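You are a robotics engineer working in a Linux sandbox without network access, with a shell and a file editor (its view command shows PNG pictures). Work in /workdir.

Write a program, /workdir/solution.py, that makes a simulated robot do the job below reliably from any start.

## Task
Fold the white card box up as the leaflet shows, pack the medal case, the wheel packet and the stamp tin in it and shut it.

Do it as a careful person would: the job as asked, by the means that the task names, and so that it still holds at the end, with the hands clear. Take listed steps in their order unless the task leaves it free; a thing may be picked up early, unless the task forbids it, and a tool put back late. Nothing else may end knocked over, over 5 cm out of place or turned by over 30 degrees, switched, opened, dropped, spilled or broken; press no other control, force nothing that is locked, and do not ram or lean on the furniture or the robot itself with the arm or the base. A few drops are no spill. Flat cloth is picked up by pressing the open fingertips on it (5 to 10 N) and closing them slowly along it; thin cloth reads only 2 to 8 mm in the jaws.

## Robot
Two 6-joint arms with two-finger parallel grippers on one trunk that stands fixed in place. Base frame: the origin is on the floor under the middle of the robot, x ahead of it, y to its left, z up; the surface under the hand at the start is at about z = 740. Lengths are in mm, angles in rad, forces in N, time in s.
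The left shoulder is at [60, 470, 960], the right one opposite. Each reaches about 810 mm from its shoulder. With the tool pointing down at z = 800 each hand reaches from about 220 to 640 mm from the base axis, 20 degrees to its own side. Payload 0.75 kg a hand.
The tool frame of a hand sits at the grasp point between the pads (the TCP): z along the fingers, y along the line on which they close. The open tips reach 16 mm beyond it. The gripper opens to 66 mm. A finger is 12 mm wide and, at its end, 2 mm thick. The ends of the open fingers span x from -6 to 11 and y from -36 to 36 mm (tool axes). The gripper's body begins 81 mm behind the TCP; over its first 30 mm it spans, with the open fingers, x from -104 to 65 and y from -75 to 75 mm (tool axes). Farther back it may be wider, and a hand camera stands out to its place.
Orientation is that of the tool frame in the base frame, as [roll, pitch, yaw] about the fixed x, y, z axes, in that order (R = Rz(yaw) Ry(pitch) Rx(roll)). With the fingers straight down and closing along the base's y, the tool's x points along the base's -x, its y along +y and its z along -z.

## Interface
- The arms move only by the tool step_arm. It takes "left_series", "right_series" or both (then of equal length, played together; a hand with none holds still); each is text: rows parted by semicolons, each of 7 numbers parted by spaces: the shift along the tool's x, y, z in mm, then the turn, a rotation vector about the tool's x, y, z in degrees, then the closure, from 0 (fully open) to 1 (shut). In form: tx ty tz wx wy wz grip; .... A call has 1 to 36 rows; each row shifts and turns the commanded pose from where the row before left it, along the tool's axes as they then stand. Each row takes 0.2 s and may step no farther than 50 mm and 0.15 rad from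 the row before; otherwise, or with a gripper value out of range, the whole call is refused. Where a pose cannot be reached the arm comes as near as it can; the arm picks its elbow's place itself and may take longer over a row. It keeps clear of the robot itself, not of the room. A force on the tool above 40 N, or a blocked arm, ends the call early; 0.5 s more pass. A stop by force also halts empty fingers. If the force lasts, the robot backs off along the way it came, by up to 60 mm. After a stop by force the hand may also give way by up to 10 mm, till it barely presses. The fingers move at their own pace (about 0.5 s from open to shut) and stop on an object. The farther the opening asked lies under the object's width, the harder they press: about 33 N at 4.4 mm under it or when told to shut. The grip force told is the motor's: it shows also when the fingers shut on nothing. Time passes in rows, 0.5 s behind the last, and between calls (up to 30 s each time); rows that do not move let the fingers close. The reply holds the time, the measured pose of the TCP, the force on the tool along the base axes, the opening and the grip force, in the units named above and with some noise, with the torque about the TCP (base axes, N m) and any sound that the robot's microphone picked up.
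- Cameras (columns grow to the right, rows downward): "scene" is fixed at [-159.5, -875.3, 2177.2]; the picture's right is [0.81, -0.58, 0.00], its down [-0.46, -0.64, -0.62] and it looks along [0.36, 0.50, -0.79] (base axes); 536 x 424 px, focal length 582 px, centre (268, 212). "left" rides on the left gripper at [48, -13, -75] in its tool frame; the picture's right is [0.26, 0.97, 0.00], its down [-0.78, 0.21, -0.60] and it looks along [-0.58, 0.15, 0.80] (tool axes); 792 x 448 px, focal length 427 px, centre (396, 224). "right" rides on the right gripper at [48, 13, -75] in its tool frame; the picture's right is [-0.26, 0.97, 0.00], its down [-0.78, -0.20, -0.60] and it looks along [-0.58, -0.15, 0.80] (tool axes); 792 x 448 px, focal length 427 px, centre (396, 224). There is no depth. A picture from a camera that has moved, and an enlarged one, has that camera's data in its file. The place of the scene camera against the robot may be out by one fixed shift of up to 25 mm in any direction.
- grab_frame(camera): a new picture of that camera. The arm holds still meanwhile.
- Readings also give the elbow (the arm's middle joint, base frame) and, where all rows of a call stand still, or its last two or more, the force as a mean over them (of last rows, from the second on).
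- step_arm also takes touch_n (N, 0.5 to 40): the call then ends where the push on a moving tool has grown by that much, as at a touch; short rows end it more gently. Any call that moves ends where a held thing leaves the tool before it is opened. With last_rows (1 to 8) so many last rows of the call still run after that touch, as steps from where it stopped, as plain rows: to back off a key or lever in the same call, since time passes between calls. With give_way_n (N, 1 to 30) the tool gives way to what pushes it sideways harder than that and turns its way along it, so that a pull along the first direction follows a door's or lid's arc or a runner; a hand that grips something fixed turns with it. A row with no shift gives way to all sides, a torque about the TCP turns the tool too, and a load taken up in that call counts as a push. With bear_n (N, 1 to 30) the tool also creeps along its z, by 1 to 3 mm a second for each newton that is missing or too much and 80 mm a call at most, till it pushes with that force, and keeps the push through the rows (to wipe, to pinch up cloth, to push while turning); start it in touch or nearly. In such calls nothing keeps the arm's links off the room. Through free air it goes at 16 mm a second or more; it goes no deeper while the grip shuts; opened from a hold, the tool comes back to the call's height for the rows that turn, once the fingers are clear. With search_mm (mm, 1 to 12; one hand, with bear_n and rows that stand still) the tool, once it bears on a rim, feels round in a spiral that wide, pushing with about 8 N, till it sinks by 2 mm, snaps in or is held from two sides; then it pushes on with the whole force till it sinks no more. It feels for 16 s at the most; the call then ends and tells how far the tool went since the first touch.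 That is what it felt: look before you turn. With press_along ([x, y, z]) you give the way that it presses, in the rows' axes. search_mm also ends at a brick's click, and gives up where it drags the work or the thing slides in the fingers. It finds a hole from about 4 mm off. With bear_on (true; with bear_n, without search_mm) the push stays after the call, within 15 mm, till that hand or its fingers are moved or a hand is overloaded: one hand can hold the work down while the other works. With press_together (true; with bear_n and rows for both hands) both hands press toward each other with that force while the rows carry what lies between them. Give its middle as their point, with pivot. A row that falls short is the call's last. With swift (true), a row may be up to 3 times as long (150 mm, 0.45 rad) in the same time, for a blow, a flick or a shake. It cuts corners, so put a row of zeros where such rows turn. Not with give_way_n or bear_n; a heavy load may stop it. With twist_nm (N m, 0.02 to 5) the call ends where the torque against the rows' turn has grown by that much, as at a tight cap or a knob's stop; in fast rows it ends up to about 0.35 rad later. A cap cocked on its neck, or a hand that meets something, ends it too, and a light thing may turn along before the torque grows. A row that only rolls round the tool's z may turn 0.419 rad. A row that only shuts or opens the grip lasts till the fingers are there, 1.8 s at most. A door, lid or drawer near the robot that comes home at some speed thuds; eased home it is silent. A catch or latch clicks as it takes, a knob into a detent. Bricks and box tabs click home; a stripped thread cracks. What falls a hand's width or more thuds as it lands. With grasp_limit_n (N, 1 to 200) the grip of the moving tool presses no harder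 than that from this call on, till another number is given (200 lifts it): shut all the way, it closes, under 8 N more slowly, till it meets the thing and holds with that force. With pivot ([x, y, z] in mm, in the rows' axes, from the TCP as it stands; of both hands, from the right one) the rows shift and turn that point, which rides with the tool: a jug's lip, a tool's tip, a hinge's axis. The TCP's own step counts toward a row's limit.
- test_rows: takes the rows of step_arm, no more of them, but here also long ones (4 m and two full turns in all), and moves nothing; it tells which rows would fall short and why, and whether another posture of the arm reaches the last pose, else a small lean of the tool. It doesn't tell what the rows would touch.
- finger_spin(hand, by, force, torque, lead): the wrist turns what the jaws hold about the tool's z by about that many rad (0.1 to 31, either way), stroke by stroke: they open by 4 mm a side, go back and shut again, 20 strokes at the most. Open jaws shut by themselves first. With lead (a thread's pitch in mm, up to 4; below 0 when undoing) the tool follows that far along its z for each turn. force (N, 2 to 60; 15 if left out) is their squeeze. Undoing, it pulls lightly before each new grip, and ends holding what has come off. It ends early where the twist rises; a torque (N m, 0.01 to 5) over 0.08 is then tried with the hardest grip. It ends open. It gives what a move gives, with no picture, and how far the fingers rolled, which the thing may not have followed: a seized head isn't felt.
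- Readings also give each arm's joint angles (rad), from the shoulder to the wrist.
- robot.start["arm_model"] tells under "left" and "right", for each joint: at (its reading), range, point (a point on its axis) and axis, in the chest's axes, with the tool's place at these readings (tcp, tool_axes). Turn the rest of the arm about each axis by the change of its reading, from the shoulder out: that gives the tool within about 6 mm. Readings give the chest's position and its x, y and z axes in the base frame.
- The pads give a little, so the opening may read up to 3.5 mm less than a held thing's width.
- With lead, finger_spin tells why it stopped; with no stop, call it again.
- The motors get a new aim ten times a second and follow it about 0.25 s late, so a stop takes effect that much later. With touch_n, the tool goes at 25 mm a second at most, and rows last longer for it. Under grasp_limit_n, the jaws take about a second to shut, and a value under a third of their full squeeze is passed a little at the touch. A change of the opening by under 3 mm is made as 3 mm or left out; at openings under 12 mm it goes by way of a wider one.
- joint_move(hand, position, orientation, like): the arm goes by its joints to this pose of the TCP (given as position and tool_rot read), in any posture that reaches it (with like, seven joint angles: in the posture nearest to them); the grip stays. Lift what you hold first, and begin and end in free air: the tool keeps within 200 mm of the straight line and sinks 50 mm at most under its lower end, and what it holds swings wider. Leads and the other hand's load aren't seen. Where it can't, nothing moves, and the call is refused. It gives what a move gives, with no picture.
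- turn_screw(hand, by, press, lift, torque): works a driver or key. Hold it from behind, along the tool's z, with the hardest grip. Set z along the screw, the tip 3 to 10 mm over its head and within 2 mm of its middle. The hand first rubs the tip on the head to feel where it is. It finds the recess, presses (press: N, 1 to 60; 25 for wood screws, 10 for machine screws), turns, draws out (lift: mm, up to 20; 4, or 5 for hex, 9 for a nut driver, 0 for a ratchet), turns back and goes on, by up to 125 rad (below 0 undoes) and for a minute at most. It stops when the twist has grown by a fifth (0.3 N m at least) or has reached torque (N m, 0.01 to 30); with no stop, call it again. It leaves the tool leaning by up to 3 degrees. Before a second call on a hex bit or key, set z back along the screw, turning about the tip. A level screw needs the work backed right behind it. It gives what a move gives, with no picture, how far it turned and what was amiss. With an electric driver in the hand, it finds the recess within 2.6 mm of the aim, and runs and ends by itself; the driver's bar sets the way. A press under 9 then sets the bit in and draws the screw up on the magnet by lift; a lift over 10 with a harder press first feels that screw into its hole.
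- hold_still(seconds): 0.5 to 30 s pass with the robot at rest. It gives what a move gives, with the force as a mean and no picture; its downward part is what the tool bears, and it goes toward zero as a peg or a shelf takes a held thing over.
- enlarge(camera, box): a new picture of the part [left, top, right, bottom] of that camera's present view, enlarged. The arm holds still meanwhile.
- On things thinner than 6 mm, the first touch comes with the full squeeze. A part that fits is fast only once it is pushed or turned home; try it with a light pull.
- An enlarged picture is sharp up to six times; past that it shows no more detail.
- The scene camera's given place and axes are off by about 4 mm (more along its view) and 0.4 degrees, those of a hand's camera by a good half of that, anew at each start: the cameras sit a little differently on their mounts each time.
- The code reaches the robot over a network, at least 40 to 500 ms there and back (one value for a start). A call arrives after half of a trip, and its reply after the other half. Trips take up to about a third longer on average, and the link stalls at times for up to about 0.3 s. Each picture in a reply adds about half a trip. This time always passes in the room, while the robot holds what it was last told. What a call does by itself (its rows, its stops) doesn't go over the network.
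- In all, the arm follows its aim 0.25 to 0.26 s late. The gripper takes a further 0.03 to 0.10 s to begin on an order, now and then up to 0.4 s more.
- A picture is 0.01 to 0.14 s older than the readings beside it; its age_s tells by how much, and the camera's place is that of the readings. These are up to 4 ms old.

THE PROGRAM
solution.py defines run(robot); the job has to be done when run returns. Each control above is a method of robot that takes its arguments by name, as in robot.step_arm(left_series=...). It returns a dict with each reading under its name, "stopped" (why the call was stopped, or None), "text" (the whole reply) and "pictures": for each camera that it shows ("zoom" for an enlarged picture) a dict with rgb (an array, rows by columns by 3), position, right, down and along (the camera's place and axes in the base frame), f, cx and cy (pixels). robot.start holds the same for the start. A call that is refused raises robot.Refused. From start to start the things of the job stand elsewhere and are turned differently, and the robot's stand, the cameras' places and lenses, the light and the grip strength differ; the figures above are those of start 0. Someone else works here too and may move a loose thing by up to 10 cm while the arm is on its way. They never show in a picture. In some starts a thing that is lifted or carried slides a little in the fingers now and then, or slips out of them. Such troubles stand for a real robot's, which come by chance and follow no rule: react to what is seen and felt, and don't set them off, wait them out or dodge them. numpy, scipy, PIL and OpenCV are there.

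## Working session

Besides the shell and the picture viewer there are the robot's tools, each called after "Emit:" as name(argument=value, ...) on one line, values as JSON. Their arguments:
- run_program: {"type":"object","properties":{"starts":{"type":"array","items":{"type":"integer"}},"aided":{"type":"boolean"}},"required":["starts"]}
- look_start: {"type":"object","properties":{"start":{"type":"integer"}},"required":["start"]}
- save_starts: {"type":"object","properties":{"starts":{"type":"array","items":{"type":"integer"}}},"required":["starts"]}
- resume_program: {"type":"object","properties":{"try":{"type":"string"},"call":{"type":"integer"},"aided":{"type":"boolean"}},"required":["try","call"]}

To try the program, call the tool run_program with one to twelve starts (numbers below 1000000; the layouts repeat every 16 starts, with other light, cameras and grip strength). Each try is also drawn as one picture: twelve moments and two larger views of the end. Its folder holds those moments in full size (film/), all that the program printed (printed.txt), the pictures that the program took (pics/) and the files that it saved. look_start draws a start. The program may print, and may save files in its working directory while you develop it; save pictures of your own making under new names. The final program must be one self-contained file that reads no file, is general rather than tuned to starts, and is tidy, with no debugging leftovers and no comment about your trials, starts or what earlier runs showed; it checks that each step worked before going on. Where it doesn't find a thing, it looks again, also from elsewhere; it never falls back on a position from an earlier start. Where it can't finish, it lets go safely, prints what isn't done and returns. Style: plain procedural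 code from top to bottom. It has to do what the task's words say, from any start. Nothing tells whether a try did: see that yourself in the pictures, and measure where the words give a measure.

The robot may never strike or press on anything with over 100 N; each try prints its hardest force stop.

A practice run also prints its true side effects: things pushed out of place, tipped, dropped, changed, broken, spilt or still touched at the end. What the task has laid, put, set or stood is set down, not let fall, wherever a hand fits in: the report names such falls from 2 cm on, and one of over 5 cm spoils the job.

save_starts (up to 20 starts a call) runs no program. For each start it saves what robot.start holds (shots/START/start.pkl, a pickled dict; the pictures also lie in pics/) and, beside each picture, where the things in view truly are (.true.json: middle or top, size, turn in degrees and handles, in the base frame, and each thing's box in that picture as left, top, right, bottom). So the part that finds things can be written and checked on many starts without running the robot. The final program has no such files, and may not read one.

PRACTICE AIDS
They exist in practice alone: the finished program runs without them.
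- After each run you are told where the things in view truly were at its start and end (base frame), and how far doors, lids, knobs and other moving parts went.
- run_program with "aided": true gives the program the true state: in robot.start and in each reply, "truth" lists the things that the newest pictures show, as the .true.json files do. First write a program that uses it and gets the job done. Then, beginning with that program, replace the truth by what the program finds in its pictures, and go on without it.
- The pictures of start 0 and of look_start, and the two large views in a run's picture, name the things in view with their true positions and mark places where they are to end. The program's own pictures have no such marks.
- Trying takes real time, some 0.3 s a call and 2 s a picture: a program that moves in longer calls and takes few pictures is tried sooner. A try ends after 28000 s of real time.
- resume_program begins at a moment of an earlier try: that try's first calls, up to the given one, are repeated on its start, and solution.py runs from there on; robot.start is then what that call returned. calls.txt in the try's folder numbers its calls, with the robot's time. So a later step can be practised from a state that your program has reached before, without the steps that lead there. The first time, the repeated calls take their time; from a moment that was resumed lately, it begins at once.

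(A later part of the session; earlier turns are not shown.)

```bash
cd /workdir/dev; cat > e2.py <<'E'
def run(robot):
    r=robot.start
    D=frame([0,0,-1],[0,1,0])
    def show(tag,r,h='left'):
        p,R=pose(r,h); print(tag,r['clock'],p,np.degrees(logr(R@D.T)),r[h+'_ft_force'],r['stopped'])
    r=robot.joint_move(hand='left',position=[330,200,1000],orientation=[np.pi,0,np.pi]); show('jm',r)
    print(r['text'])
    for i in range(3):
        r=robot.step_arm(left_series='0 0 0 0 0 0 0'); show('zero',r)
    for i in range(5):
        r=robot.step_arm(left_series='0 0 40 0 0 0 0;0 0 40 0 0 0 0'); show('z+80',r)
        r=robot.step_arm(left_series='0 0 -40 0 0 0 0;0 0 -40 0 0 0 0'); show('z-80',r)
    for i in range(5):
        r=robot.step_arm(left_series='0 0 40 0 0 0 0;0 0 40 0 0 0 0;0 0 -40 0 0 0 0;0 0 -40 0 0 0 0'); show('cyc',r)
    for i in range(5):
        r=robot.step_arm(left_series='0 40 0 0 0 0 0;0 40 0 0 0 0 0'); show('y+80',r)
        r=robot.step_arm(left_series='0 -40 0 0 0 0 0;0 -40 0 0 0 0 0'); show('y-80',r)
    for i in range(5):
        r=robot.step_arm(left_series='0 0 0 8 0 0 0;0 0 0 8 0 0 0'); show('rx+',r)
        r=robot.step_arm(left_series='0 0 0 -8 0 0 0;0 0 0 -8 0 0 0'); show('rx-',r)
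    r=robot.joint_move(hand='left',position=[400,250,800],orientation=[np.pi,0,np.pi]); show('jm',r)
    r=robot.hold_still(seconds=3); show('hold',r)
    r=robot.hold_still(seconds=10); show('hold',r)
    for i in range(16):
        r=robot.step_arm(left_series='0 0 5 0 0 0 1'); show('z+5',r)
    r=robot.hold_still(seconds=3); show('hold',r)
    r=robot.step_arm(right_series='0 0 0 0 0 0 0'); show('other',r)
    r=robot.hold_still(seconds=3); show('hold',r)
    for i in range(10):
        r=robot.step_arm(left_series='0 0 -5 0 0 0 1'); show('z-5',r)
E
./mk.sh lib0.py e2.py
```

```text
(no output)
```

Emit:
run_program(starts=[0])

```text
start 0: the program ran to its end; ended at 84 s after 71 calls; force stops 2, the hardest at 57 N; side effects: none; picture: runs/004_start0/film.png
truly, at the start (base frame, mm): white card box middle [442.0, -85.0, 741.0], turned 19.0 degrees; medal case middle [433.0, -365.0, 750.0], turned 126.0 degrees; wheel packet middle [363.0, 377.0, 750.0], turned -149.0 degrees; stamp tin middle [539.0, -335.0, 749.0], turned -153.0 degrees; white card box left front ear middle [372.0, -222.0, 741.0], turned to -0.0 degrees (shut 90.0, open 0.0); white card box inner wall middle [493.0, -236.0, 741.0], turned to 0.0 degrees (shut 90.0, open 0.0); white card box wall top middle [485.0, -211.0, 741.0], turned to -0.0 degrees (shut 90.0, open 0.0); white card box left lid wing middle [280.0, 82.0, 741.0], turned to 0.0 degrees (shut 90.0, open 0.0); white card box front wall middle [476.0, -185.0, 741.0], turned to -0.0 degrees (shut 90.0, open 0.0); white card box left back ear middle [304.0, -20.0, 741.0], turned to 0.0 degrees (shut 90.0, open 0.0); white card box lid middle [376.0, 111.0, 741.0], turned to 0.0 degrees (shut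 90.0, open 0.0); white card box back wall middle [408.0, 16.0, 741.0], turned to -0.0 degrees (shut 90.0, open 0.0); white card box left side middle [337.0, -120.0, 741.0], turned to 0.0 degrees (shut 90.0, open 0.0); white card box lid flap middle [346.0, 202.0, 741.0], turned to 0.0 degrees (shut 90.0, open 0.0); white card box right front ear middle [581.0, -151.0, 741.0], turned to -0.0 degrees (shut 90.0, open 0.0); white card box right lid wing middle [471.0, 146.0, 741.0], turned to 0.0 degrees (shut 90.0, open 0.0)
truly, at the end (base frame, mm): white card box middle [442.0, -85.0, 741.0], turned 19.0 degrees; medal case middle [433.0, -365.0, 750.0], turned 126.0 degrees; wheel packet middle [363.0, 377.0, 750.0], turned -149.0 degrees; stamp tin middle [539.0, -335.0, 749.0], turned -153.0 degrees; white card box lid flap middle [346.0, 202.0, 741.0], turned to 0.0 degrees (shut 90.0, open 0.0); white card box right lid wing middle [471.0, 146.0, 741.0], turned to 0.0 degrees (shut 90.0, open 0.0); white card box lid middle [376.0, 111.0, 741.0], turned to 0.0 degrees (shut 90.0, open 0.0); white card box left lid wing middle [280.0, 82.0, 741.0], turned to 0.0 degrees (shut 90.0, open 0.0); white card box right back ear middle [513.0, 50.0, 741.0], turned to 0.0 degrees (shut 90.0, open 0.0); white card box back wall middle [408.0, 16.0, 741.0], turned to -0.0 degrees (shut 90.0, open 0.0); white card box left back ear middle [304.0, -20.0, 741.0], turned to 0.0 degrees (shut 90.0, open 0.0); white card box left front ear middle [372.0, -222.0, 741.0], turned to -0.0 degrees (shut 90.0, open 0.0); white card box inner wall middle [493.0, -236.0, 741.0], turned to 0.0 degrees (shut 90.0, open 0.0); white card box wall top middle [485.0, -211.0, 741.0], turned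 to -0.0 degrees (shut 90.0, open 0.0); white card box front wall middle [476.0, -185.0, 741.0], turned to -0.0 degrees (shut 90.0, open 0.0); white card box left side middle [337.0, -120.0, 741.0], turned to 0.0 degrees (shut 90.0, open 0.0)
truly, parts that move: white card box left front ear turns from 90 (shut) to 0 (open) degrees: -0 at the start, -0 to -0 on the way, -0 at the end; white card box inner wall turns from 90 (shut) to 0 (open) degrees: 0 at the start, 0 to 0 on the way, 0 at the end; white card box wall top turns from 90 (shut) to 0 (open) degrees: -0 at the start, -0 to -0 on the way, -0 at the end; white card box left lid wing turns from 90 (shut) to 0 (open) degrees: 0 at the start, 0 to 0 on the way, 0 at the end; white card box front wall turns from 90 (shut) to 0 (open) degrees: -0 at the start, -0 to -0 on the way, -0 at the end; white card box left back ear turns from 90 (shut) to 0 (open) degrees: 0 at the start, 0 to 0 on the way, 0 at the end; white card box lid turns from 90 (shut) to 0 (open) degrees: 0 at the start, 0 to 0 on the way, 0 at the end; white card box back wall turns from 90 (shut) to 0 (open) degrees: -0 at the start, -0 to -0 on the way, -0 at the end
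jm 40.9 [399.5 249.6 798.8] [0.1 0.2 0.1] [1.8, -1.9, 4.7] None
hold 44.4 [399.7 249.5 798.6] [-0.   0.2  0.1] [1.7, -1.3, 3.7] None
hold 55.0 [399.7 249.5 798.5] [-0.   0.2  0.1] [1.6, -1.0, 4.2] None
z+5 56.2 [399.  249.9 792.7] [0.1 0.2 0.1] [2.8, -0.8, 3.9] None
z+5 57.0 [399.3 249.6 788.4] [-0.   0.2  0.1] [2.1, -0.7, 3.6] None
z+5 57.8 [398.6 249.9 783.9] [-0.   0.1  0.1] [1.8, -1.5, 4.3] None
z+5 58.5 [398.6 249.9 779. ] [0.1 0.2 0.1] [1.9, -0.4, 4.4] None
z+5 59.3 [398.8 249.8 774.1] [-0.   0.2  0.1] [2.1, -0.9, 3.5] None
z+5 60.1 [399.1 249.7 769.4] [-0.   0.2  0.1] [2.7, -1.0, 3.9] None
z+5 60.8 [399.  249.4 764. ] [-0.   0.2  0.1] [1.9, -2.2, 4.0] None
z+5 61.6 [399.1 249.5 759.2] [-0.   0.2 -0. ] [1.4, -1.8, 3.3] None
z+5 62.3 [398.8 249.6 756.8] [-0.   0.2 -0. ] [-1.6, 0.8, 11.1] None
z+5 63.1 [399.  249.6 756.6] [-0.   0.1 -0. ] [-6.6, 4.2, 26.0] None
z+5 63.9 [399.1 249.6 756.5] [-0.   0.1 -0. ] [-10.2, 6.3, 35.8] None
z+5 64.8 [399.1 249.3 756.7] [ 0.1 -0.1 -1.2] [-5.3, 2.5, 18.4] stopped in row 1 (left hand): the force on the tool passed its limit at 57 N (the readings are from after the stop); the commanded pose is now the measured one
z+5 65.5 [399.  249.5 756.8] [ 0.1 -0.  -0.5] [-8.0, 4.5, 11.3] None
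z+5 66.3 [399.1 249.5 756.6] [ 0.1 -0.  -0.5] [-8.8, 5.2, 23.7] None
z+5 67.1 [399.3 249.5 756.5] [-0.  -0.1 -0.5] [-13.1, 8.6, 34.9] None
z+5 67.9 [398.9 249.5 756.8] [ 0.1 -0.  -0.5] [0.2, -0.7, 3.9] stopped in row 1 (left hand): the force on the tool passed its limit at 45 N (the readings are from after the stop); the commanded pose is now the measured one
hold 71.5 [398.9 249.5 756.8] [ 0.1 -0.  -0.5] [0.2, -0.2, 5.2] None
other 72.3 [398.9 249.5 756.8] [ 0.1 -0.  -0.5] [-1.2, 0.3, 3.7] None
hold 75.8 [398.9 249.5 756.8] [ 0.1 -0.  -0.5] [-1.4, 0.3, 3.5] None
z-5 76.6 [398.1 250.3 756.8] [ 0.3  0.3 -0.5] [3.7, -2.4, -5.9] None
z-5 77.3 [396.4 251.4 758. ] [ 0.6  0.7 -0.5] [3.2, -2.2, -7.3] None
z-5 78.1 [396.8 251.3 764.1] [ 0.5  0.7 -0.5] [4.5, -2.7, -8.5] None
z-5 78.9 [396.7 251.4 768.3] [ 0.6  0.7 -0.5] [2.2, -2.1, -6.5] None
z-5 79.8 [396.4 251.6 773.9] [ 0.6  0.7 -0.5] [3.8, -1.7, -7.2] None
z-5 80.6 [396.3 251.7 778.5] [ 0.6  0.7 -0.5] [3.8, -3.2, -7.3] None
z-5 81.4 [395.8 252.  783.9] [ 0.6  0.8 -0.5] [1.6, -1.1, -6.5] None
z-5 82.1 [395.5 252.5 788.7] [ 0.7  0.9 -0.5] [1.5, -0.6, -6.2] None
z-5 82.9 [394.9 252.8 793. ] [ 0.7  0.9 -0.5] [1.5, 0.0, -6.8] None
z-5 83.7 [394.2 253.2 797.1] [ 0.8  1.1 -0.5] [-1.1, 0.9, -7.8] None
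```

```bash
cd /workdir; cat runs/004*/printed.txt
```

```text
jm 1.5 [329.7 199.1 990.5] [ 1.1  1.3 -0.2] [8.6, -9.9, 1.7] None
clock: 1.5
left_position: [329.7, 199.1, 990.5]
left_tool_rot: [3.122, -0.023, 3.138]
left_ft_force: [8.6, -9.9, 1.7]
left_ft_torque: [0.17, 0.12, -0.01]
left_opening: 66.1
left_finger_force: 0.1
left_joint angles: [0.785, 0.119, 0.0, 1.656, 0.002, 1.396, 0.782]
left_elbow: [126.9, 403.2, 1250.9]
right_position: [411.9, -269.2, 1036.3]
right_tool_rot: [-3.133, -0.014, -3.138]
right_ft_force: [0.2, 0.8, 0.0]
right_ft_torque: [0.05, 0.04, 0.01]
right_opening: 66.1
right_finger_force: 0.0
right_joint angles: [0.518, 0.166, 0.0, 1.438, 0.0, 1.555, 0.515]
right_elbow: [154.1, -416.1, 1246.2]
chest position: [-0.1, -0.2, 960.1]
chest axes: [[1.0, 0.0, 0.0], [0.0, 1.0, 0.0], [0.0, 0.0, 1.0]]
zero 2.3 [329.7 199.3 989.8] [ 1.1  1.3 -0.2] [8.9, -8.7, 1.8] None
zero 3.0 [329.7 199.3 989.8] [ 1.1  1.3 -0.2] [8.9, -9.2, 3.0] None
zero 3.8 [329.7 199.3 989.8] [ 1.1  1.3 -0.2] [9.7, -9.7, 1.2] None
z+80 4.8 [327.2 200.9 918.9] [ 0.2  0.4 -0.3] [0.0, -1.6, 3.3] None
z-80 5.7 [327.5 201.7 982.6] [ 1.5  1.6 -0.2] [0.2, -0.8, -5.4] None
z+80 6.7 [328.6 199.3 920.1] [ 0.2  0.3 -0.3] [0.9, -1.7, 3.8] None
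z-80 7.6 [326.7 202.5 987.5] [ 1.4  1.6 -0.3] [0.6, -0.5, -5.8] None
z+80 8.6 [327.7 200.4 921.8] [ 0.2  0.3 -0.3] [1.3, -1.2, 3.3] None
z-80 9.6 [326.8 202.2 985. ] [ 1.4  1.6 -0.3] [0.0, 0.3, -5.5] None
z+80 10.5 [327.3 200.8 919.7] [ 0.2  0.3 -0.3] [0.6, -1.1, 4.1] None
z-80 11.5 [326.2 202.6 984.9] [ 1.4  1.6 -0.1] [1.1, -0.4, -4.8] None
z+80 12.4 [328.  200.3 921.2] [0.1 0.3 0. ] [0.9, -1.6, 4.7] None
z-80 13.4 [326.4 202.5 988.7] [1.4 1.5 0. ] [-0.3, -0.4, -6.2] None
cyc 14.8 [328.  201.9 983. ] [1.4 1.6 0.1] [0.2, -0.4, -5.5] None
cyc 16.1 [328.3 201.7 985.8] [1.4 1.6 0.1] [0.0, -0.4, -5.7] None
cyc 17.5 [327.8 201.9 984.7] [1.4 1.6 0.1] [0.8, -0.7, -6.2] None
cyc 18.9 [327.2 200.6 984.3] [1.4 1.6 0.2] [0.7, -1.2, -5.9] None
cyc 20.2 [326.9 201.5 984.7] [1.4 1.6 0.1] [0.3, -0.3, -5.7] None
y+80 21.2 [329.9 278.5 993.9] [0.7 1.1 0.3] [8.6, -5.9, 2.3] None
y-80 22.2 [328.2 203.5 992.8] [0.6 0.7 0. ] [-7.1, 6.1, -4.4] None
y+80 23.1 [331.8 280.  992. ] [0.7 1.1 0.3] [8.6, -5.6, 1.7] None
y-80 24.1 [328.3 202.7 992.5] [ 0.6  0.7 -0. ] [-7.2, 7.1, -3.7] None
y+80 25.0 [331.6 279.6 993.3] [0.7 1.1 0.3] [7.0, -7.2, 2.2] None
y-80 26.0 [327.7 204.  994.2] [0.6 0.7 0. ] [-6.7, 7.2, -3.8] None
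y+80 27.0 [331.9 280.6 991.7] [0.7 1.1 0.3] [7.7, -5.7, 2.5] None
y-80 27.9 [327.4 204.3 993.5] [0.6 0.7 0. ] [-8.3, 7.5, -4.1] None
y+80 28.9 [330.8 278.9 993.3] [0.7 1.1 0.3] [8.7, -6.4, 3.3] None
y-80 29.9 [327.1 202.  994. ] [0.6 0.7 0. ] [-6.3, 7.5, -3.5] None
rx+ 30.8 [330.9 200.2 990.7] [-14.5   0.8   0.1] [8.2, -7.2, 1.4] None
rx- 31.8 [327.4 201.9 993.4] [0.4 0.9 0.2] [-6.8, 7.4, -3.1] None
rx+ 32.8 [330.5 200.  990.8] [-14.5   1.1   0. ] [8.7, -7.0, 1.9] None
rx- 33.7 [327.8 202.4 994.3] [0.1 0.8 0. ] [-6.4, 8.0, -2.9] None
rx+ 34.7 [331.3 200.1 990.5] [-14.4   1.    0.2] [8.2, -7.2, 2.3] None
rx- 35.6 [327.1 201.9 994. ] [0.3 0.9 0.2] [-7.1, 6.1, -3.8] None
rx+ 36.6 [330.9 200.  990.6] [-14.6   1.1  -0.2] [8.1, -8.3, 2.2] None
rx- 37.5 [327.5 202.3 994.1] [ 0.2  0.7 -0.1] [-7.4, 7.2, -4.2] None
rx+ 38.5 [330.3 200.5 990.3] [-14.6   1.2   0.1] [8.3, -7.0, 0.9] None
rx- 39.5 [327.  202.1 993.7] [0.3 0.7 0.2] [-7.4, 6.7, -3.3] None
jm 40.9 [399.5 249.6 798.8] [0.1 0.2 0.1] [1.8, -1.9, 4.7] None
hold 44.4 [399.7 249.5 798.6] [-0.   0.2  0.1] [1.7, -1.3, 3.7] None
hold 55.0 [399.7 249.5 798.5] [-0.   0.2  0.1] [1.6, -1.0, 4.2] None
z+5 56.2 [399.  249.9 792.7] [0.1 0.2 0.1] [2.8, -0.8, 3.9] None
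z+5 57.0 [399.3 249.6 788.4] [-0.   0.2  0.1] [2.1, -0.7, 3.6] None
z+5 57.8 [398.6 249.9 783.9] [-0.   0.1  0.1] [1.8, -1.5, 4.3] None
z+5 58.5 [398.6 249.9 779. ] [0.1 0.2 0.1] [1.9, -0.4, 4.4] None
z+5 59.3 [398.8 249.8 774.1] [-0.   0.2  0.1] [2.1, -0.9, 3.5] None
z+5 60.1 [399.1 249.7 769.4] [-0.   0.2  0.1] [2.7, -1.0, 3.9] None
z+5 60.8 [399.  249.4 764. ] [-0.   0.2  0.1] [1.9, -2.2, 4.0] None
z+5 61.6 [399.1 249.5 759.2] [-0.   0.2 -0. ] [1.4, -1.8, 3.3] None
z+5 62.3 [398.8 249.6 756.8] [-0.   0.2 -0. ] [-1.6, 0.8, 11.1] None
z+5 63.1 [399.  249.6 756.6] [-0.   0.1 -0. ] [-6.6, 4.2, 26.0] None
z+5 63.9 [399.1 249.6 756.5] [-0.   0.1 -0. ] [-10.2, 6.3, 35.8] None
z+5 64.8 [399.1 249.3 756.7] [ 0.1 -0.1 -1.2] [-5.3, 2.5, 18.4] stopped in row 1 (left hand): the force on the tool passed its limit at 57 N (the readings are from after the stop); the commanded pose is now the measured one
z+5 65.5 [399.  249.5 756.8] [ 0.1 -0.  -0.5] [-8.0, 4.5, 11.3] None
z+5 66.3 [399.1 249.5 756.6] [ 0.1 -0.  -0.5] [-8.8, 5.2, 23.7] None
z+5 67.1 [399.3 249.5 756.5] [-0.  -0.1 -0.5] [-13.1, 8.6, 34.9] None
z+5 67.9 [398.9 249.5 756.8] [ 0.1 -0.  -0.5] [0.2, -0.7, 3.9] stopped in row 1 (left hand): the force on the tool passed its limit at 45 N (the readings are from after the stop); the commanded pose is now the measured one
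hold 71.5 [398.9 249.5 756.8] [ 0.1 -0.  -0.5] [0.2, -0.2, 5.2] None
other 72.3 [398.9 249.5 756.8] [ 0.1 -0.  -0.5] [-1.2, 0.3, 3.7] None
hold 75.8 [398.9 249.5 756.8] [ 0.1 -0.  -0.5] [-1.4, 0.3, 3.5] None
z-5 76.6 [398.1 250.3 756.8] [ 0.3  0.3 -0.5] [3.7, -2.4, -5.9] None
z-5 77.3 [396.4 251.4 758. ] [ 0.6  0.7 -0.5] [3.2, -2.2, -7.3] None
z-5 78.1 [396.8 251.3 764.1] [ 0.5  0.7 -0.5] [4.5, -2.7, -8.5] None
z-5 78.9 [396.7 251.4 768.3] [ 0.6  0.7 -0.5] [2.2, -2.1, -6.5] None
z-5 79.8 [396.4 251.6 773.9] [ 0.6  0.7 -0.5] [3.8, -1.7, -7.2] None
z-5 80.6 [396.3 251.7 778.5] [ 0.6  0.7 -0.5] [3.8, -3.2, -7.3] None
z-5 81.4 [395.8 252.  783.9] [ 0.6  0.8 -0.5] [1.6, -1.1, -6.5] None
z-5 82.1 [395.5 252.5 788.7] [ 0.7  0.9 -0.5] [1.5, -0.6, -6.2] None
z-5 82.9 [394.9 252.8 793. ] [ 0.7  0.9 -0.5] [1.5, 0.0, -6.8] None
z-5 83.7 [394.2 253.2 797.1] [ 0.8  1.1 -0.5] [-1.1, 0.9, -7.8] None
```

```bash
cd /workdir/dev
cat > kin.py <<'E'
SIDE={'left':1,'right':-1}
LIM=np.array([[-3.05,3.05],[-1.81,1.22],[0.035,3.1],[-3.05,3.05],[-1.83,2.19],[-3.05,3.05]])
OFF=np.arctan2(60,300); UP=np.hypot(60,300)
def Rx(a): c,s=np.cos(a),np.sin(a); return np.array([[1,0,0],[0,c,-s],[0,s,c]])
def Ry(a): c,s=np.cos(a),np.sin(a); return np.array([[c,0,s],[0,1,0],[-s,0,c]])
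def Rz(a): c,s=np.cos(a),np.sin(a); return np.array([[c,-s,0],[s,c,0],[0,0,1]])
def fk(h,q,full=False):
    s=SIDE[h]; S=np.array([60,470*s,960.])
    R1=Rz(-s*q[0]); R2=R1@Ry(q[1]); E=S+R2@[60,0,300]; R3=R2@Ry(q[2]); W=E+R3@[300,0,0]
    R4=R3@Rx(-s*q[3]); R5=R4@Ry(q[4]); R6=R5@Rx(-s*q[5]); p=W+R6@[200,0,0]; R=R6@Ry(np.pi/2)
    if full: return p,R,np.array([S,S,E,W,W,W]),np.array([-s*R1[:,2],R1[:,1],R2[:,1],-s*R3[:,0],R4[:,1],-s*R5[:,0]])
    return p,R
def ik(h,p,R,like=None):
    s=SIDE[h]; W=p-200*R[:,2]-[60,470*s,960.]
    d=np.linalg.norm(W)
    if d>UP+300-1: return None
    az=np.arctan2(W[1],W[0]); a=np.arctan2(np.hypot(W[0],W[1]),W[2])
    u=a-np.arccos((UP**2+d*d-300**2)/(2*UP*d)); f=a+np.arccos((300**2+d*d-UP**2)/(600*d))
    q2=u-OFF; q3=f-np.pi/2-q2
    M=(Rz(az)@Ry(q2+q3)).T@R@Ry(-np.pi/2)
    out=[]
    for k in (1,-1):
        q=np.array([-s*az,q2,q3,-s*np.arctan2(k*M[1,0],-k*M[2,0]),k*np.arccos(np.clip(M[0,0],-1,1)),-s*np.arctan2(k*M[0,1],k*M[0,2])])
        if np.all(q>=LIM[:,0]) and np.all(q<=LIM[:,1]): out.append(q)
    if not out: return None
    like=np.array([0,0,0,0,1.,0]) if like is None else like
    return min(out,key=lambda q:np.abs(q-like)[3:5].sum())
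def joints(r,h): return np.array(r[h+'_joint angles'])[[0,1,3,4,5,6]]
def seven(q): return [float(x) for x in np.insert(q,2,0.)]
E
cat lib0.py kin.py > /tmp/t.py; cat >> /tmp/t.py <<'E'
for s in (0,3,9):
    d=pickle.load(open(f'/workdir/shots/{s}/start.pkl','rb'))
    for h in SIDE:
        q=joints(d,h); p,R=fk(h,q); p2,R2=pose(d,h); print(p-p2,np.degrees(logr(R@R2.T)), (ik(h,p2,R2)-q)*1000)
        print(np.abs(fk(h,q,1)[3]-np.array(d['arm_model'][h]['axis'])[[0,1,3,4,5,6]]).max())
        c=d['pictures'][h]; print(np.round(R2.T@(c['position']-p2),2).tolist(), np.round(R2.T@np.column_stack([c['right'],c['down'],c['along']]),4).T.tolist())
E
python3 /tmp/t.py
```

```text
Traceback (most recent call last):
  File "/tmp/t.py", line 51, in <module>
    q=joints(d,h); p,R=fk(h,q); p2,R2=pose(d,h); print(p-p2,np.degrees(logr(R@R2.T)), (ik(h,p2,R2)-q)*1000)
                                                                                       ~~~~~~~~~~~^~
TypeError: unsupported operand type(s) for -: 'NoneType' and 'float'
```

```bash
cd /workdir/dev; sed -i 's/, (ik(h,p2,R2)-q)\*1000)/, ik(h,p2,R2),q)/' /tmp/t.py; python3 /tmp/t.py
```

```text
[-214.4  397.2 -135.4] [79.1 42.7  0. ] None [1.1 0.4 1.  0.  1.7 1.1]
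1.1285443968673972
[46.75, -13.7, -75.07] [[0.2554, 0.9669, 0.0024], [-0.7758, 0.2065, -0.5964], [-0.5771, 0.1504, 0.8027]]
[-439.7 -250.8  -86.7] [-44.5  78.3   0. ] None [0.5 0.2 1.4 0.  1.6 0.5]
1.0173064673069567
[46.34, 11.03, -75.06] [[-0.2553, 0.9669, 0.002], [-0.7758, -0.2036, -0.5972], [-0.577, -0.154, 0.8021]]
[-264.   401.7 -110.9] [75.2 49.5 -0. ] None [1.  0.7 0.9 0.  1.6 1. ]
1.0477096954581286
[46.67, -13.68, -75.56] [[0.2558, 0.9667, -0.0006], [-0.7743, 0.2045, -0.5988], [-0.5788, 0.1536, 0.8009]]
[-535.7 -140.8  -26.3] [-22.8  87.    0. ] [0.3 0.1 0.1 0.  1.4 0.3] [0.3 0.1 1.7 0.  1.4 0.3]
1.1519776192923814
[46.02, 11.39, -75.3] [[-0.2565, 0.9665, -0.0013], [-0.7741, -0.2063, -0.5988], [-0.5789, -0.1526, 0.801]]
[-398.7  389.   -19.9] [62.8 64.4 -0. ] None [0.8 0.4 1.4 0.  1.4 0.8]
1.0172060176384
[46.8, -13.67, -75.2] [[0.2542, 0.9672, -0.001], [-0.7758, 0.2034, -0.5973], [-0.5775, 0.1525, 0.802]]
[-402.6 -348.8  -56. ] [-58.9  68.1   0.1] None [0.7 0.1 1.6 0.  1.5 0.7]
1.0143068479893151
[46.21, 11.52, -75.24] [[-0.2568, 0.9665, -0.0003], [-0.7757, -0.2062, -0.5964], [-0.5765, -0.153, 0.8026]]
```

```bash
cd /workdir/dev; sed -i 's/R3=R2@Ry(q\[2\])/R3=R2@Ry(q[2]-np.pi\/2)/; s/q3=f-np.pi\/2-q2/q3=f-q2/; s/M=(Rz(az)@Ry(q2+q3))/M=(Rz(az)@Ry(q2+q3-np.pi\/2))/' kin.py
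cat lib0.py kin.py > /tmp/t.py; cat >> /tmp/t.py <<'E'
np.set_printoptions(precision=3)
for s in (0,3,9):
    d=pickle.load(open(f'/workdir/shots/{s}/start.pkl','rb'))
    for h in SIDE:
        q=joints(d,h); p,R=fk(h,q); p2,R2=pose(d,h); print(p-p2,np.degrees(logr(R@R2.T)), ik(h,p2,R2)-q)
        print(np.abs(fk(h,q,1)[3]-np.array(d['arm_model'][h]['axis'])[[0,1,3,4,5,6]]).max())
for i in range(5):
    q=np.random.uniform(-1,1,6)+[0,0,1.2,0,0,0]; print(ik('left',*fk('left',q),q)-q,ik('right',*fk('right',q),q)-q)
E
python3 /tmp/t.py
```

```text
[ 0.514 -0.211 -0.023] [-0.099 -0.061  0.014] [ 0.001 -0.     0.     0.     0.002  0.   ]
0.001312659962694378
[ 0.156 -0.117 -0.267] [0.001 0.066 0.077] [ 0.001 -0.001  0.    -0.001 -0.     0.002]
0.0007229338123045659
[ 0.005 -0.53  -0.442] [ 0.032  0.043 -0.076] [-0.    -0.003  0.004 -0.    -0.002  0.001]
0.0004101394184125029
[ 0.767  0.192 -0.331] [ 0.014 -0.058  0.022] [ 0.    -0.002  0.002  0.     0.002  0.   ]
0.000933381293910374
[ 0.332 -0.24  -0.454] [ 0.006 -0.007 -0.051] [ 0.    -0.002  0.001  0.     0.001  0.001]
0.0007759639244525069
[ 0.422  0.378 -0.056] [-0.045  0.053  0.078] [-0.    -0.003  0.003  0.    -0.002  0.001]
0.0008555057044753733
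[-0. -0.  0. -0. -0.  0.] [-0. -0.  0. -0. -0.  0.]
[ 0.  0.  0. -0. -0.  0.] [ 0.  0.  0. -0. -0.  0.]
[ 0. -0.  0.  0. -0. -0.] [ 0. -0.  0.  0. -0. -0.]
[-0.  0.  0. -0.  0.  0.] [-0.  0.  0. -0.  0.  0.]Traceback (most recent call last):
  File "/tmp/t.py", line 55, in <module>
    q=np.random.uniform(-1,1,6)+[0,0,1.2,0,0,0]; print(ik('left',*fk('left',q),q)-q,ik('right',*fk('right',q),q)-q)
                                                       ~~~~~~~~~~~~~~~~~~~~~~~~~~^~
TypeError: unsupported operand type(s) for -: 'NoneType' and 'float'
```

```bash
cd /workdir/dev; cat > e3.py <<'E'
def run(robot):
    r=robot.start
    rng=np.random.default_rng(1)
    b=[t for t in r['truth'] if t['name']=='white card box'][0]
    data=[]
    D=frame([0,0,-1],[0,1,0])
    def jm(h,p,R):
        q=ik(h,p,R)
        return robot.joint_move(hand=h,position=[float(x) for x in p],orientation=[float(x) for x in Rot.from_matrix(R).as_euler('xyz')],like=seven(q))
    for h in SIDE: r=jm(h,np.array([300,430*SIDE[h],1000.]),D)
    sc=robot.grab_frame(camera='scene')['pictures']['scene']
    for h in SIDE:
        s=SIDE[h]; n=0
        while n<24:
            z=unit([rng.uniform(-.4,.9),-s*rng.uniform(-.3,1.1),-1])
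            a=rng.uniform(-1.9,1.9)-s*0.7
            R=frame(z,[-np.sin(a),np.cos(a),0])
            look=np.array(b['centre'])+Rz(np.radians(b['yaw']))@[rng.uniform(-70,70),rng.uniform(-110,200),0]
            al=R@[-0.58,0.15*s,0.8]
            if al[2]>-0.55: continue
            c=look-al*rng.uniform(170,380); p=c-R@[48,-13*s,-75]
            q=ik(h,p,R)
            if q is None or p[2]<800 or p[0]>500 or p[0]<270 or abs(q[4])<0.3 or abs(q[3])>1.8 or s*p[1]<-150: continue
            try:
                r=jm(h,p+[0,0,0],R)
            except robot.Refused as e:
                print(e); continue
            r=robot.hold_still(seconds=0.5)
            g=robot.grab_frame(camera=h)
            data.append(dict(h=h,r={k:v for k,v in r.items() if k not in('pictures','text')},pic=g['pictures'][h],cmd=(p,R)))
            n+=1
        jm(h,np.array([300,430*s,1000.]),D)
    pickle.dump(dict(data=data,box=b,scene=sc),open('cal.pkl','wb'))
E
./mk.sh lib0.py kin.py e3.py
```

```text
(no output)
```

Emit:
run_program(starts=[15,2], aided=true)

```text
start 15: the program ran to its end; ended at 202 s after 150 calls; force stops 0; side effects: none; picture: runs/005_start15/film.png
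truly, at the start (base frame, mm): white card box middle [417.0, 15.0, 741.0], turned 21.0 degrees; medal case middle [570.0, -329.0, 750.0], turned -107.0 degrees; white card box inside top [416.0, 17.0, 743.0], turned 21.0 degrees; wheel packet middle [283.0, 394.0, 750.0], turned -119.0 degrees; stamp tin middle [459.0, -278.0, 749.0], turned -36.0 degrees; white card box back wall middle [379.0, 114.0, 741.0], turned to -0.0 degrees (shut 90.0, open 0.0); white card box left back ear middle [276.0, 73.0, 741.0], turned to 0.0 degrees (shut 90.0, open 0.0); white card box left front ear middle [353.0, -125.0, 741.0], turned to -0.0 degrees (shut 90.0, open 0.0); white card box lid middle [342.0, 207.0, 741.0], turned to 0.0 degrees (shut 90.0, open 0.0); white card box left lid wing middle [248.0, 174.0, 741.0], turned to 0.0 degrees (shut 90.0, open 0.0); white card box left side middle [314.0, -25.0, 741.0], turned to 0.0 degrees (shut 90.0, open 0.0); white card box front wall middle [455.0, -83.0, 741.0], turned to -0.0 degrees (shut 90.0, open 0.0); white card box right back ear middle [482.0, 153.0, 741.0], turned to 0.0 degrees (shut 90.0, open 0.0); white card box wall top middle [465.0, -109.0, 741.0], turned to -0.0 degrees (shut 90.0, open 0.0); white card box inner wall middle [475.0, -134.0, 741.0], turned to 0.0 degrees (shut 90.0, open 0.0); white card box right lid wing middle [435.0, 247.0, 741.0], turned to 0.0 degrees (shut 90.0, open 0.0)
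truly, at the end (base frame, mm): white card box middle [419.0, 15.0, 742.0], turned 21.0 degrees; medal case middle [570.0, -329.0, 750.0], turned -107.0 degrees; white card box inside top [419.0, 16.0, 743.0], turned 21.0 degrees; wheel packet middle [283.0, 394.0, 750.0], turned -119.0 degrees; stamp tin middle [459.0, -278.0, 749.0], turned -36.0 degrees; white card box lid flap middle [310.0, 296.0, 741.0], turned to 0.0 degrees (shut 90.0, open 0.0); white card box lid middle [344.0, 207.0, 742.0], turned to -0.0 degrees (shut 90.0, open 0.0); white card box right lid wing middle [437.0, 246.0, 742.0], turned to 0.0 degrees (shut 90.0, open 0.0); white card box left lid wing middle [250.0, 173.0, 742.0], turned to 0.0 degrees (shut 90.0, open 0.0); white card box left front ear middle [356.0, -126.0, 742.0], turned to 0.0 degrees (shut 90.0, open 0.0); white card box back wall middle [381.0, 113.0, 742.0], turned to 0.0 degrees (shut 90.0, open 0.0); white card box right back ear middle [484.0, 153.0, 742.0], turned to 0.0 degrees (shut 90.0, open 0.0); white card box inner wall middle [478.0, -135.0, 742.0], turned to 0.0 degrees (shut 90.0, open 0.0); white card box left back ear middle [278.0, 72.0, 742.0], turned to 0.0 degrees (shut 90.0, open 0.0); white card box wall top middle [468.0, -110.0, 742.0], turned to 0.0 degrees (shut 90.0, open 0.0)
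truly, parts that move: white card box back wall turns from 90 (shut) to 0 (open) degrees: -0 at the start, -0 to -0 on the way, 0 at the end; white card box left back ear turns from 90 (shut) to 0 (open) degrees: 0 at the start, 0 to 0 on the way, 0 at the end; white card box left front ear turns from 90 (shut) to 0 (open) degrees: -0 at the start, -0 to -0 on the way, 0 at the end; white card box lid turns from 90 (shut) to 0 (open) degrees: 0 at the start, 0 to 0 on the way, -0 at the end; white card box left lid wing turns from 90 (shut) to 0 (open) degrees: 0 at the start, 0 to 0 on the way, 0 at the end; white card box left side turns from 90 (shut) to 0 (open) degrees: 0 at the start, 0 to 0 on the way, 0 at the end; white card box front wall turns from 90 (shut) to 0 (open) degrees: -0 at the start, -0 to -0 on the way, 0 at the end; white card box right back ear turns from 90 (shut) to 0 (open) degrees: 0 at the start, 0 to 0 on the way, 0 at the end
it found no way there; nothing moved

start 2: the program ran to its end; ended at 174 s after 149 calls; force stops 0; side effects: none; picture: runs/005_start2/film.png
truly, at the start (base frame, mm): white card box middle [414.0, -88.0, 741.0], turned -7.0 degrees; medal case middle [407.0, -317.0, 750.0], turned -31.0 degrees; white card box inside top [414.0, -86.0, 743.0], turned -7.0 degrees; wheel packet middle [445.0, 371.0, 750.0], turned 53.0 degrees; stamp tin middle [566.0, -305.0, 749.0], turned -22.0 degrees; white card box wall top middle [397.0, -220.0, 741.0], turned to -0.0 degrees (shut 90.0, open 0.0); white card box front wall middle [401.0, -193.0, 741.0], turned to -0.0 degrees (shut 90.0, open 0.0); white card box inner wall middle [393.0, -247.0, 741.0], turned to 0.0 degrees (shut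 90.0, open 0.0); white card box left front ear middle [291.0, -180.0, 741.0], turned to -0.0 degrees (shut 90.0, open 0.0); white card box left lid wing middle [342.0, 133.0, 741.0], turned to 0.0 degrees (shut 90.0, open 0.0); white card box left side middle [304.0, -73.0, 741.0], turned to 0.0 degrees (shut 90.0, open 0.0); white card box right front ear middle [510.0, -209.0, 741.0], turned to -0.0 degrees (shut 90.0, open 0.0); white card box left back ear middle [318.0, 31.0, 741.0], turned to 0.0 degrees (shut 90.0, open 0.0); white card box lid middle [441.0, 117.0, 741.0], turned to 0.0 degrees (shut 90.0, open 0.0); white card box back wall middle [428.0, 17.0, 741.0], turned to -0.0 degrees (shut 90.0, open 0.0); white card box right side middle [524.0, -102.0, 741.0], turned to 0.0 degrees (shut 90.0, open 0.0)
truly, at the end (base frame, mm): white card box middle [414.0, -88.0, 741.0], turned -7.0 degrees; medal case middle [407.0, -317.0, 750.0], turned -31.0 degrees; white card box inside top [414.0, -86.0, 743.0], turned -7.0 degrees; wheel packet middle [445.0, 371.0, 750.0], turned 53.0 degrees; stamp tin middle [566.0, -305.0, 749.0], turned -22.0 degrees; white card box inner wall middle [393.0, -247.0, 741.0], turned to 0.0 degrees (shut 90.0, open 0.0); white card box wall top middle [397.0, -220.0, 741.0], turned to -0.0 degrees (shut 90.0, open 0.0); white card box left front ear middle [291.0, -180.0, 741.0], turned to -0.0 degrees (shut 90.0, open 0.0); white card box front wall middle [401.0, -193.0, 741.0], turned to -0.0 degrees (shut 90.0, open 0.0); white card box lid flap middle [453.0, 212.0, 741.0], turned to 0.0 degrees (shut 90.0, open 0.0); white card box left lid wing middle [342.0, 133.0, 741.0], turned to 0.0 degrees (shut 90.0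, open 0.0); white card box right front ear middle [510.0, -209.0, 741.0], turned to -0.0 degrees (shut 90.0, open 0.0); white card box lid middle [441.0, 117.0, 741.0], turned to 0.0 degrees (shut 90.0, open 0.0); white card box left side middle [304.0, -73.0, 741.0], turned to 0.0 degrees (shut 90.0, open 0.0)
truly, parts that move: white card box wall top turns from 90 (shut) to 0 (open) degrees: -0 at the start, -0 to -0 on the way, -0 at the end; white card box front wall turns from 90 (shut) to 0 (open) degrees: -0 at the start, -0 to -0 on the way, -0 at the end; white card box inner wall turns from 90 (shut) to 0 (open) degrees: 0 at the start, 0 to 0 on the way, 0 at the end; white card box left front ear turns from 90 (shut) to 0 (open) degrees: -0 at the start, -0 to -0 on the way, -0 at the end; white card box left lid wing turns from 90 (shut) to 0 (open) degrees: 0 at the start, 0 to 0 on the way, 0 at the end; white card box left side turns from 90 (shut) to 0 (open) degrees: 0 at the start, 0 to 0 on the way, 0 at the end; white card box right front ear turns from 90 (shut) to 0 (open) degrees: -0 at the start, -0 to -0 on the way, -0 at the end; white card box left back ear turns from 90 (shut) to 0 (open) degrees: 0 at the start, 0 to 0 on the way, 0 at the end
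```

```bash
cd /workdir/dev; python3 -c "
import pickle,numpy as np,cv2
d=pickle.load(open('/workdir/runs/005_start15/cal.pkl','rb'))
for e in d['data']:
    t=[t for t in e['r']['truth'] if t['name']=='white card box']
    print(t[0]['centre'] if t else None, end=' ')
ims=[cv2.resize(e['pic']['rgb'],None,fx=.5,fy=.5,interpolation=cv2.INTER_AREA) for e in d['data'][::2]]
cv2.imwrite('/workdir/pics/a.png',np.vstack([np.hstack(ims[i*4:i*4+4]) for i in range(6)])[...,::-1])
"
```

```text
[417.0, 15.0, 741.0] [417.0, 15.0, 741.0] [417.0, 15.0, 741.0] [417.0, 15.0, 741.0] [417.0, 15.0, 741.0] [417.0, 15.0, 741.0] [417.0, 15.0, 741.0] [417.0, 15.0, 741.0] [417.0, 15.0, 741.0] [417.0, 15.0, 741.0] [417.0, 15.0, 741.0] [417.0, 15.0, 741.0] [417.0, 15.0, 741.0] [417.0, 15.0, 741.0] [417.0, 15.0, 741.0] [417.0, 15.0, 741.0] [417.0, 15.0, 741.0] [417.0, 15.0, 741.0] [417.0, 15.0, 741.0] [417.0, 15.0, 741.0] [419.0, 20.0, 742.0] [419.0, 20.0, 742.0] [419.0, 20.0, 742.0] [419.0, 20.0, 742.0] [419.0, 20.0, 742.0] [419.0, 20.0, 742.0] [419.0, 20.0, 742.0] [419.0, 20.0, 742.0] [419.0, 20.0, 742.0] [419.0, 20.0, 742.0] [419.0, 20.0, 742.0] [419.0, 20.0, 742.0] [419.0, 20.0, 742.0] [419.0, 20.0, 742.0] [419.0, 20.0, 742.0] [419.0, 20.0, 742.0] [419.0, 20.0, 742.0] [419.0, 20.0, 742.0] [419.0, 20.0, 742.0] [419.0, 20.0, 742.0] [419.0, 20.0, 742.0] [419.0, 20.0, 742.0] [419.0, 20.0, 742.0] [419.0, 15.0, 742.0] [419.0, 15.0, 742.0] [419.0, 15.0, 742.0] [419.0, 15.0, 742.0] [419.0, 15.0, 742.0] 
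```

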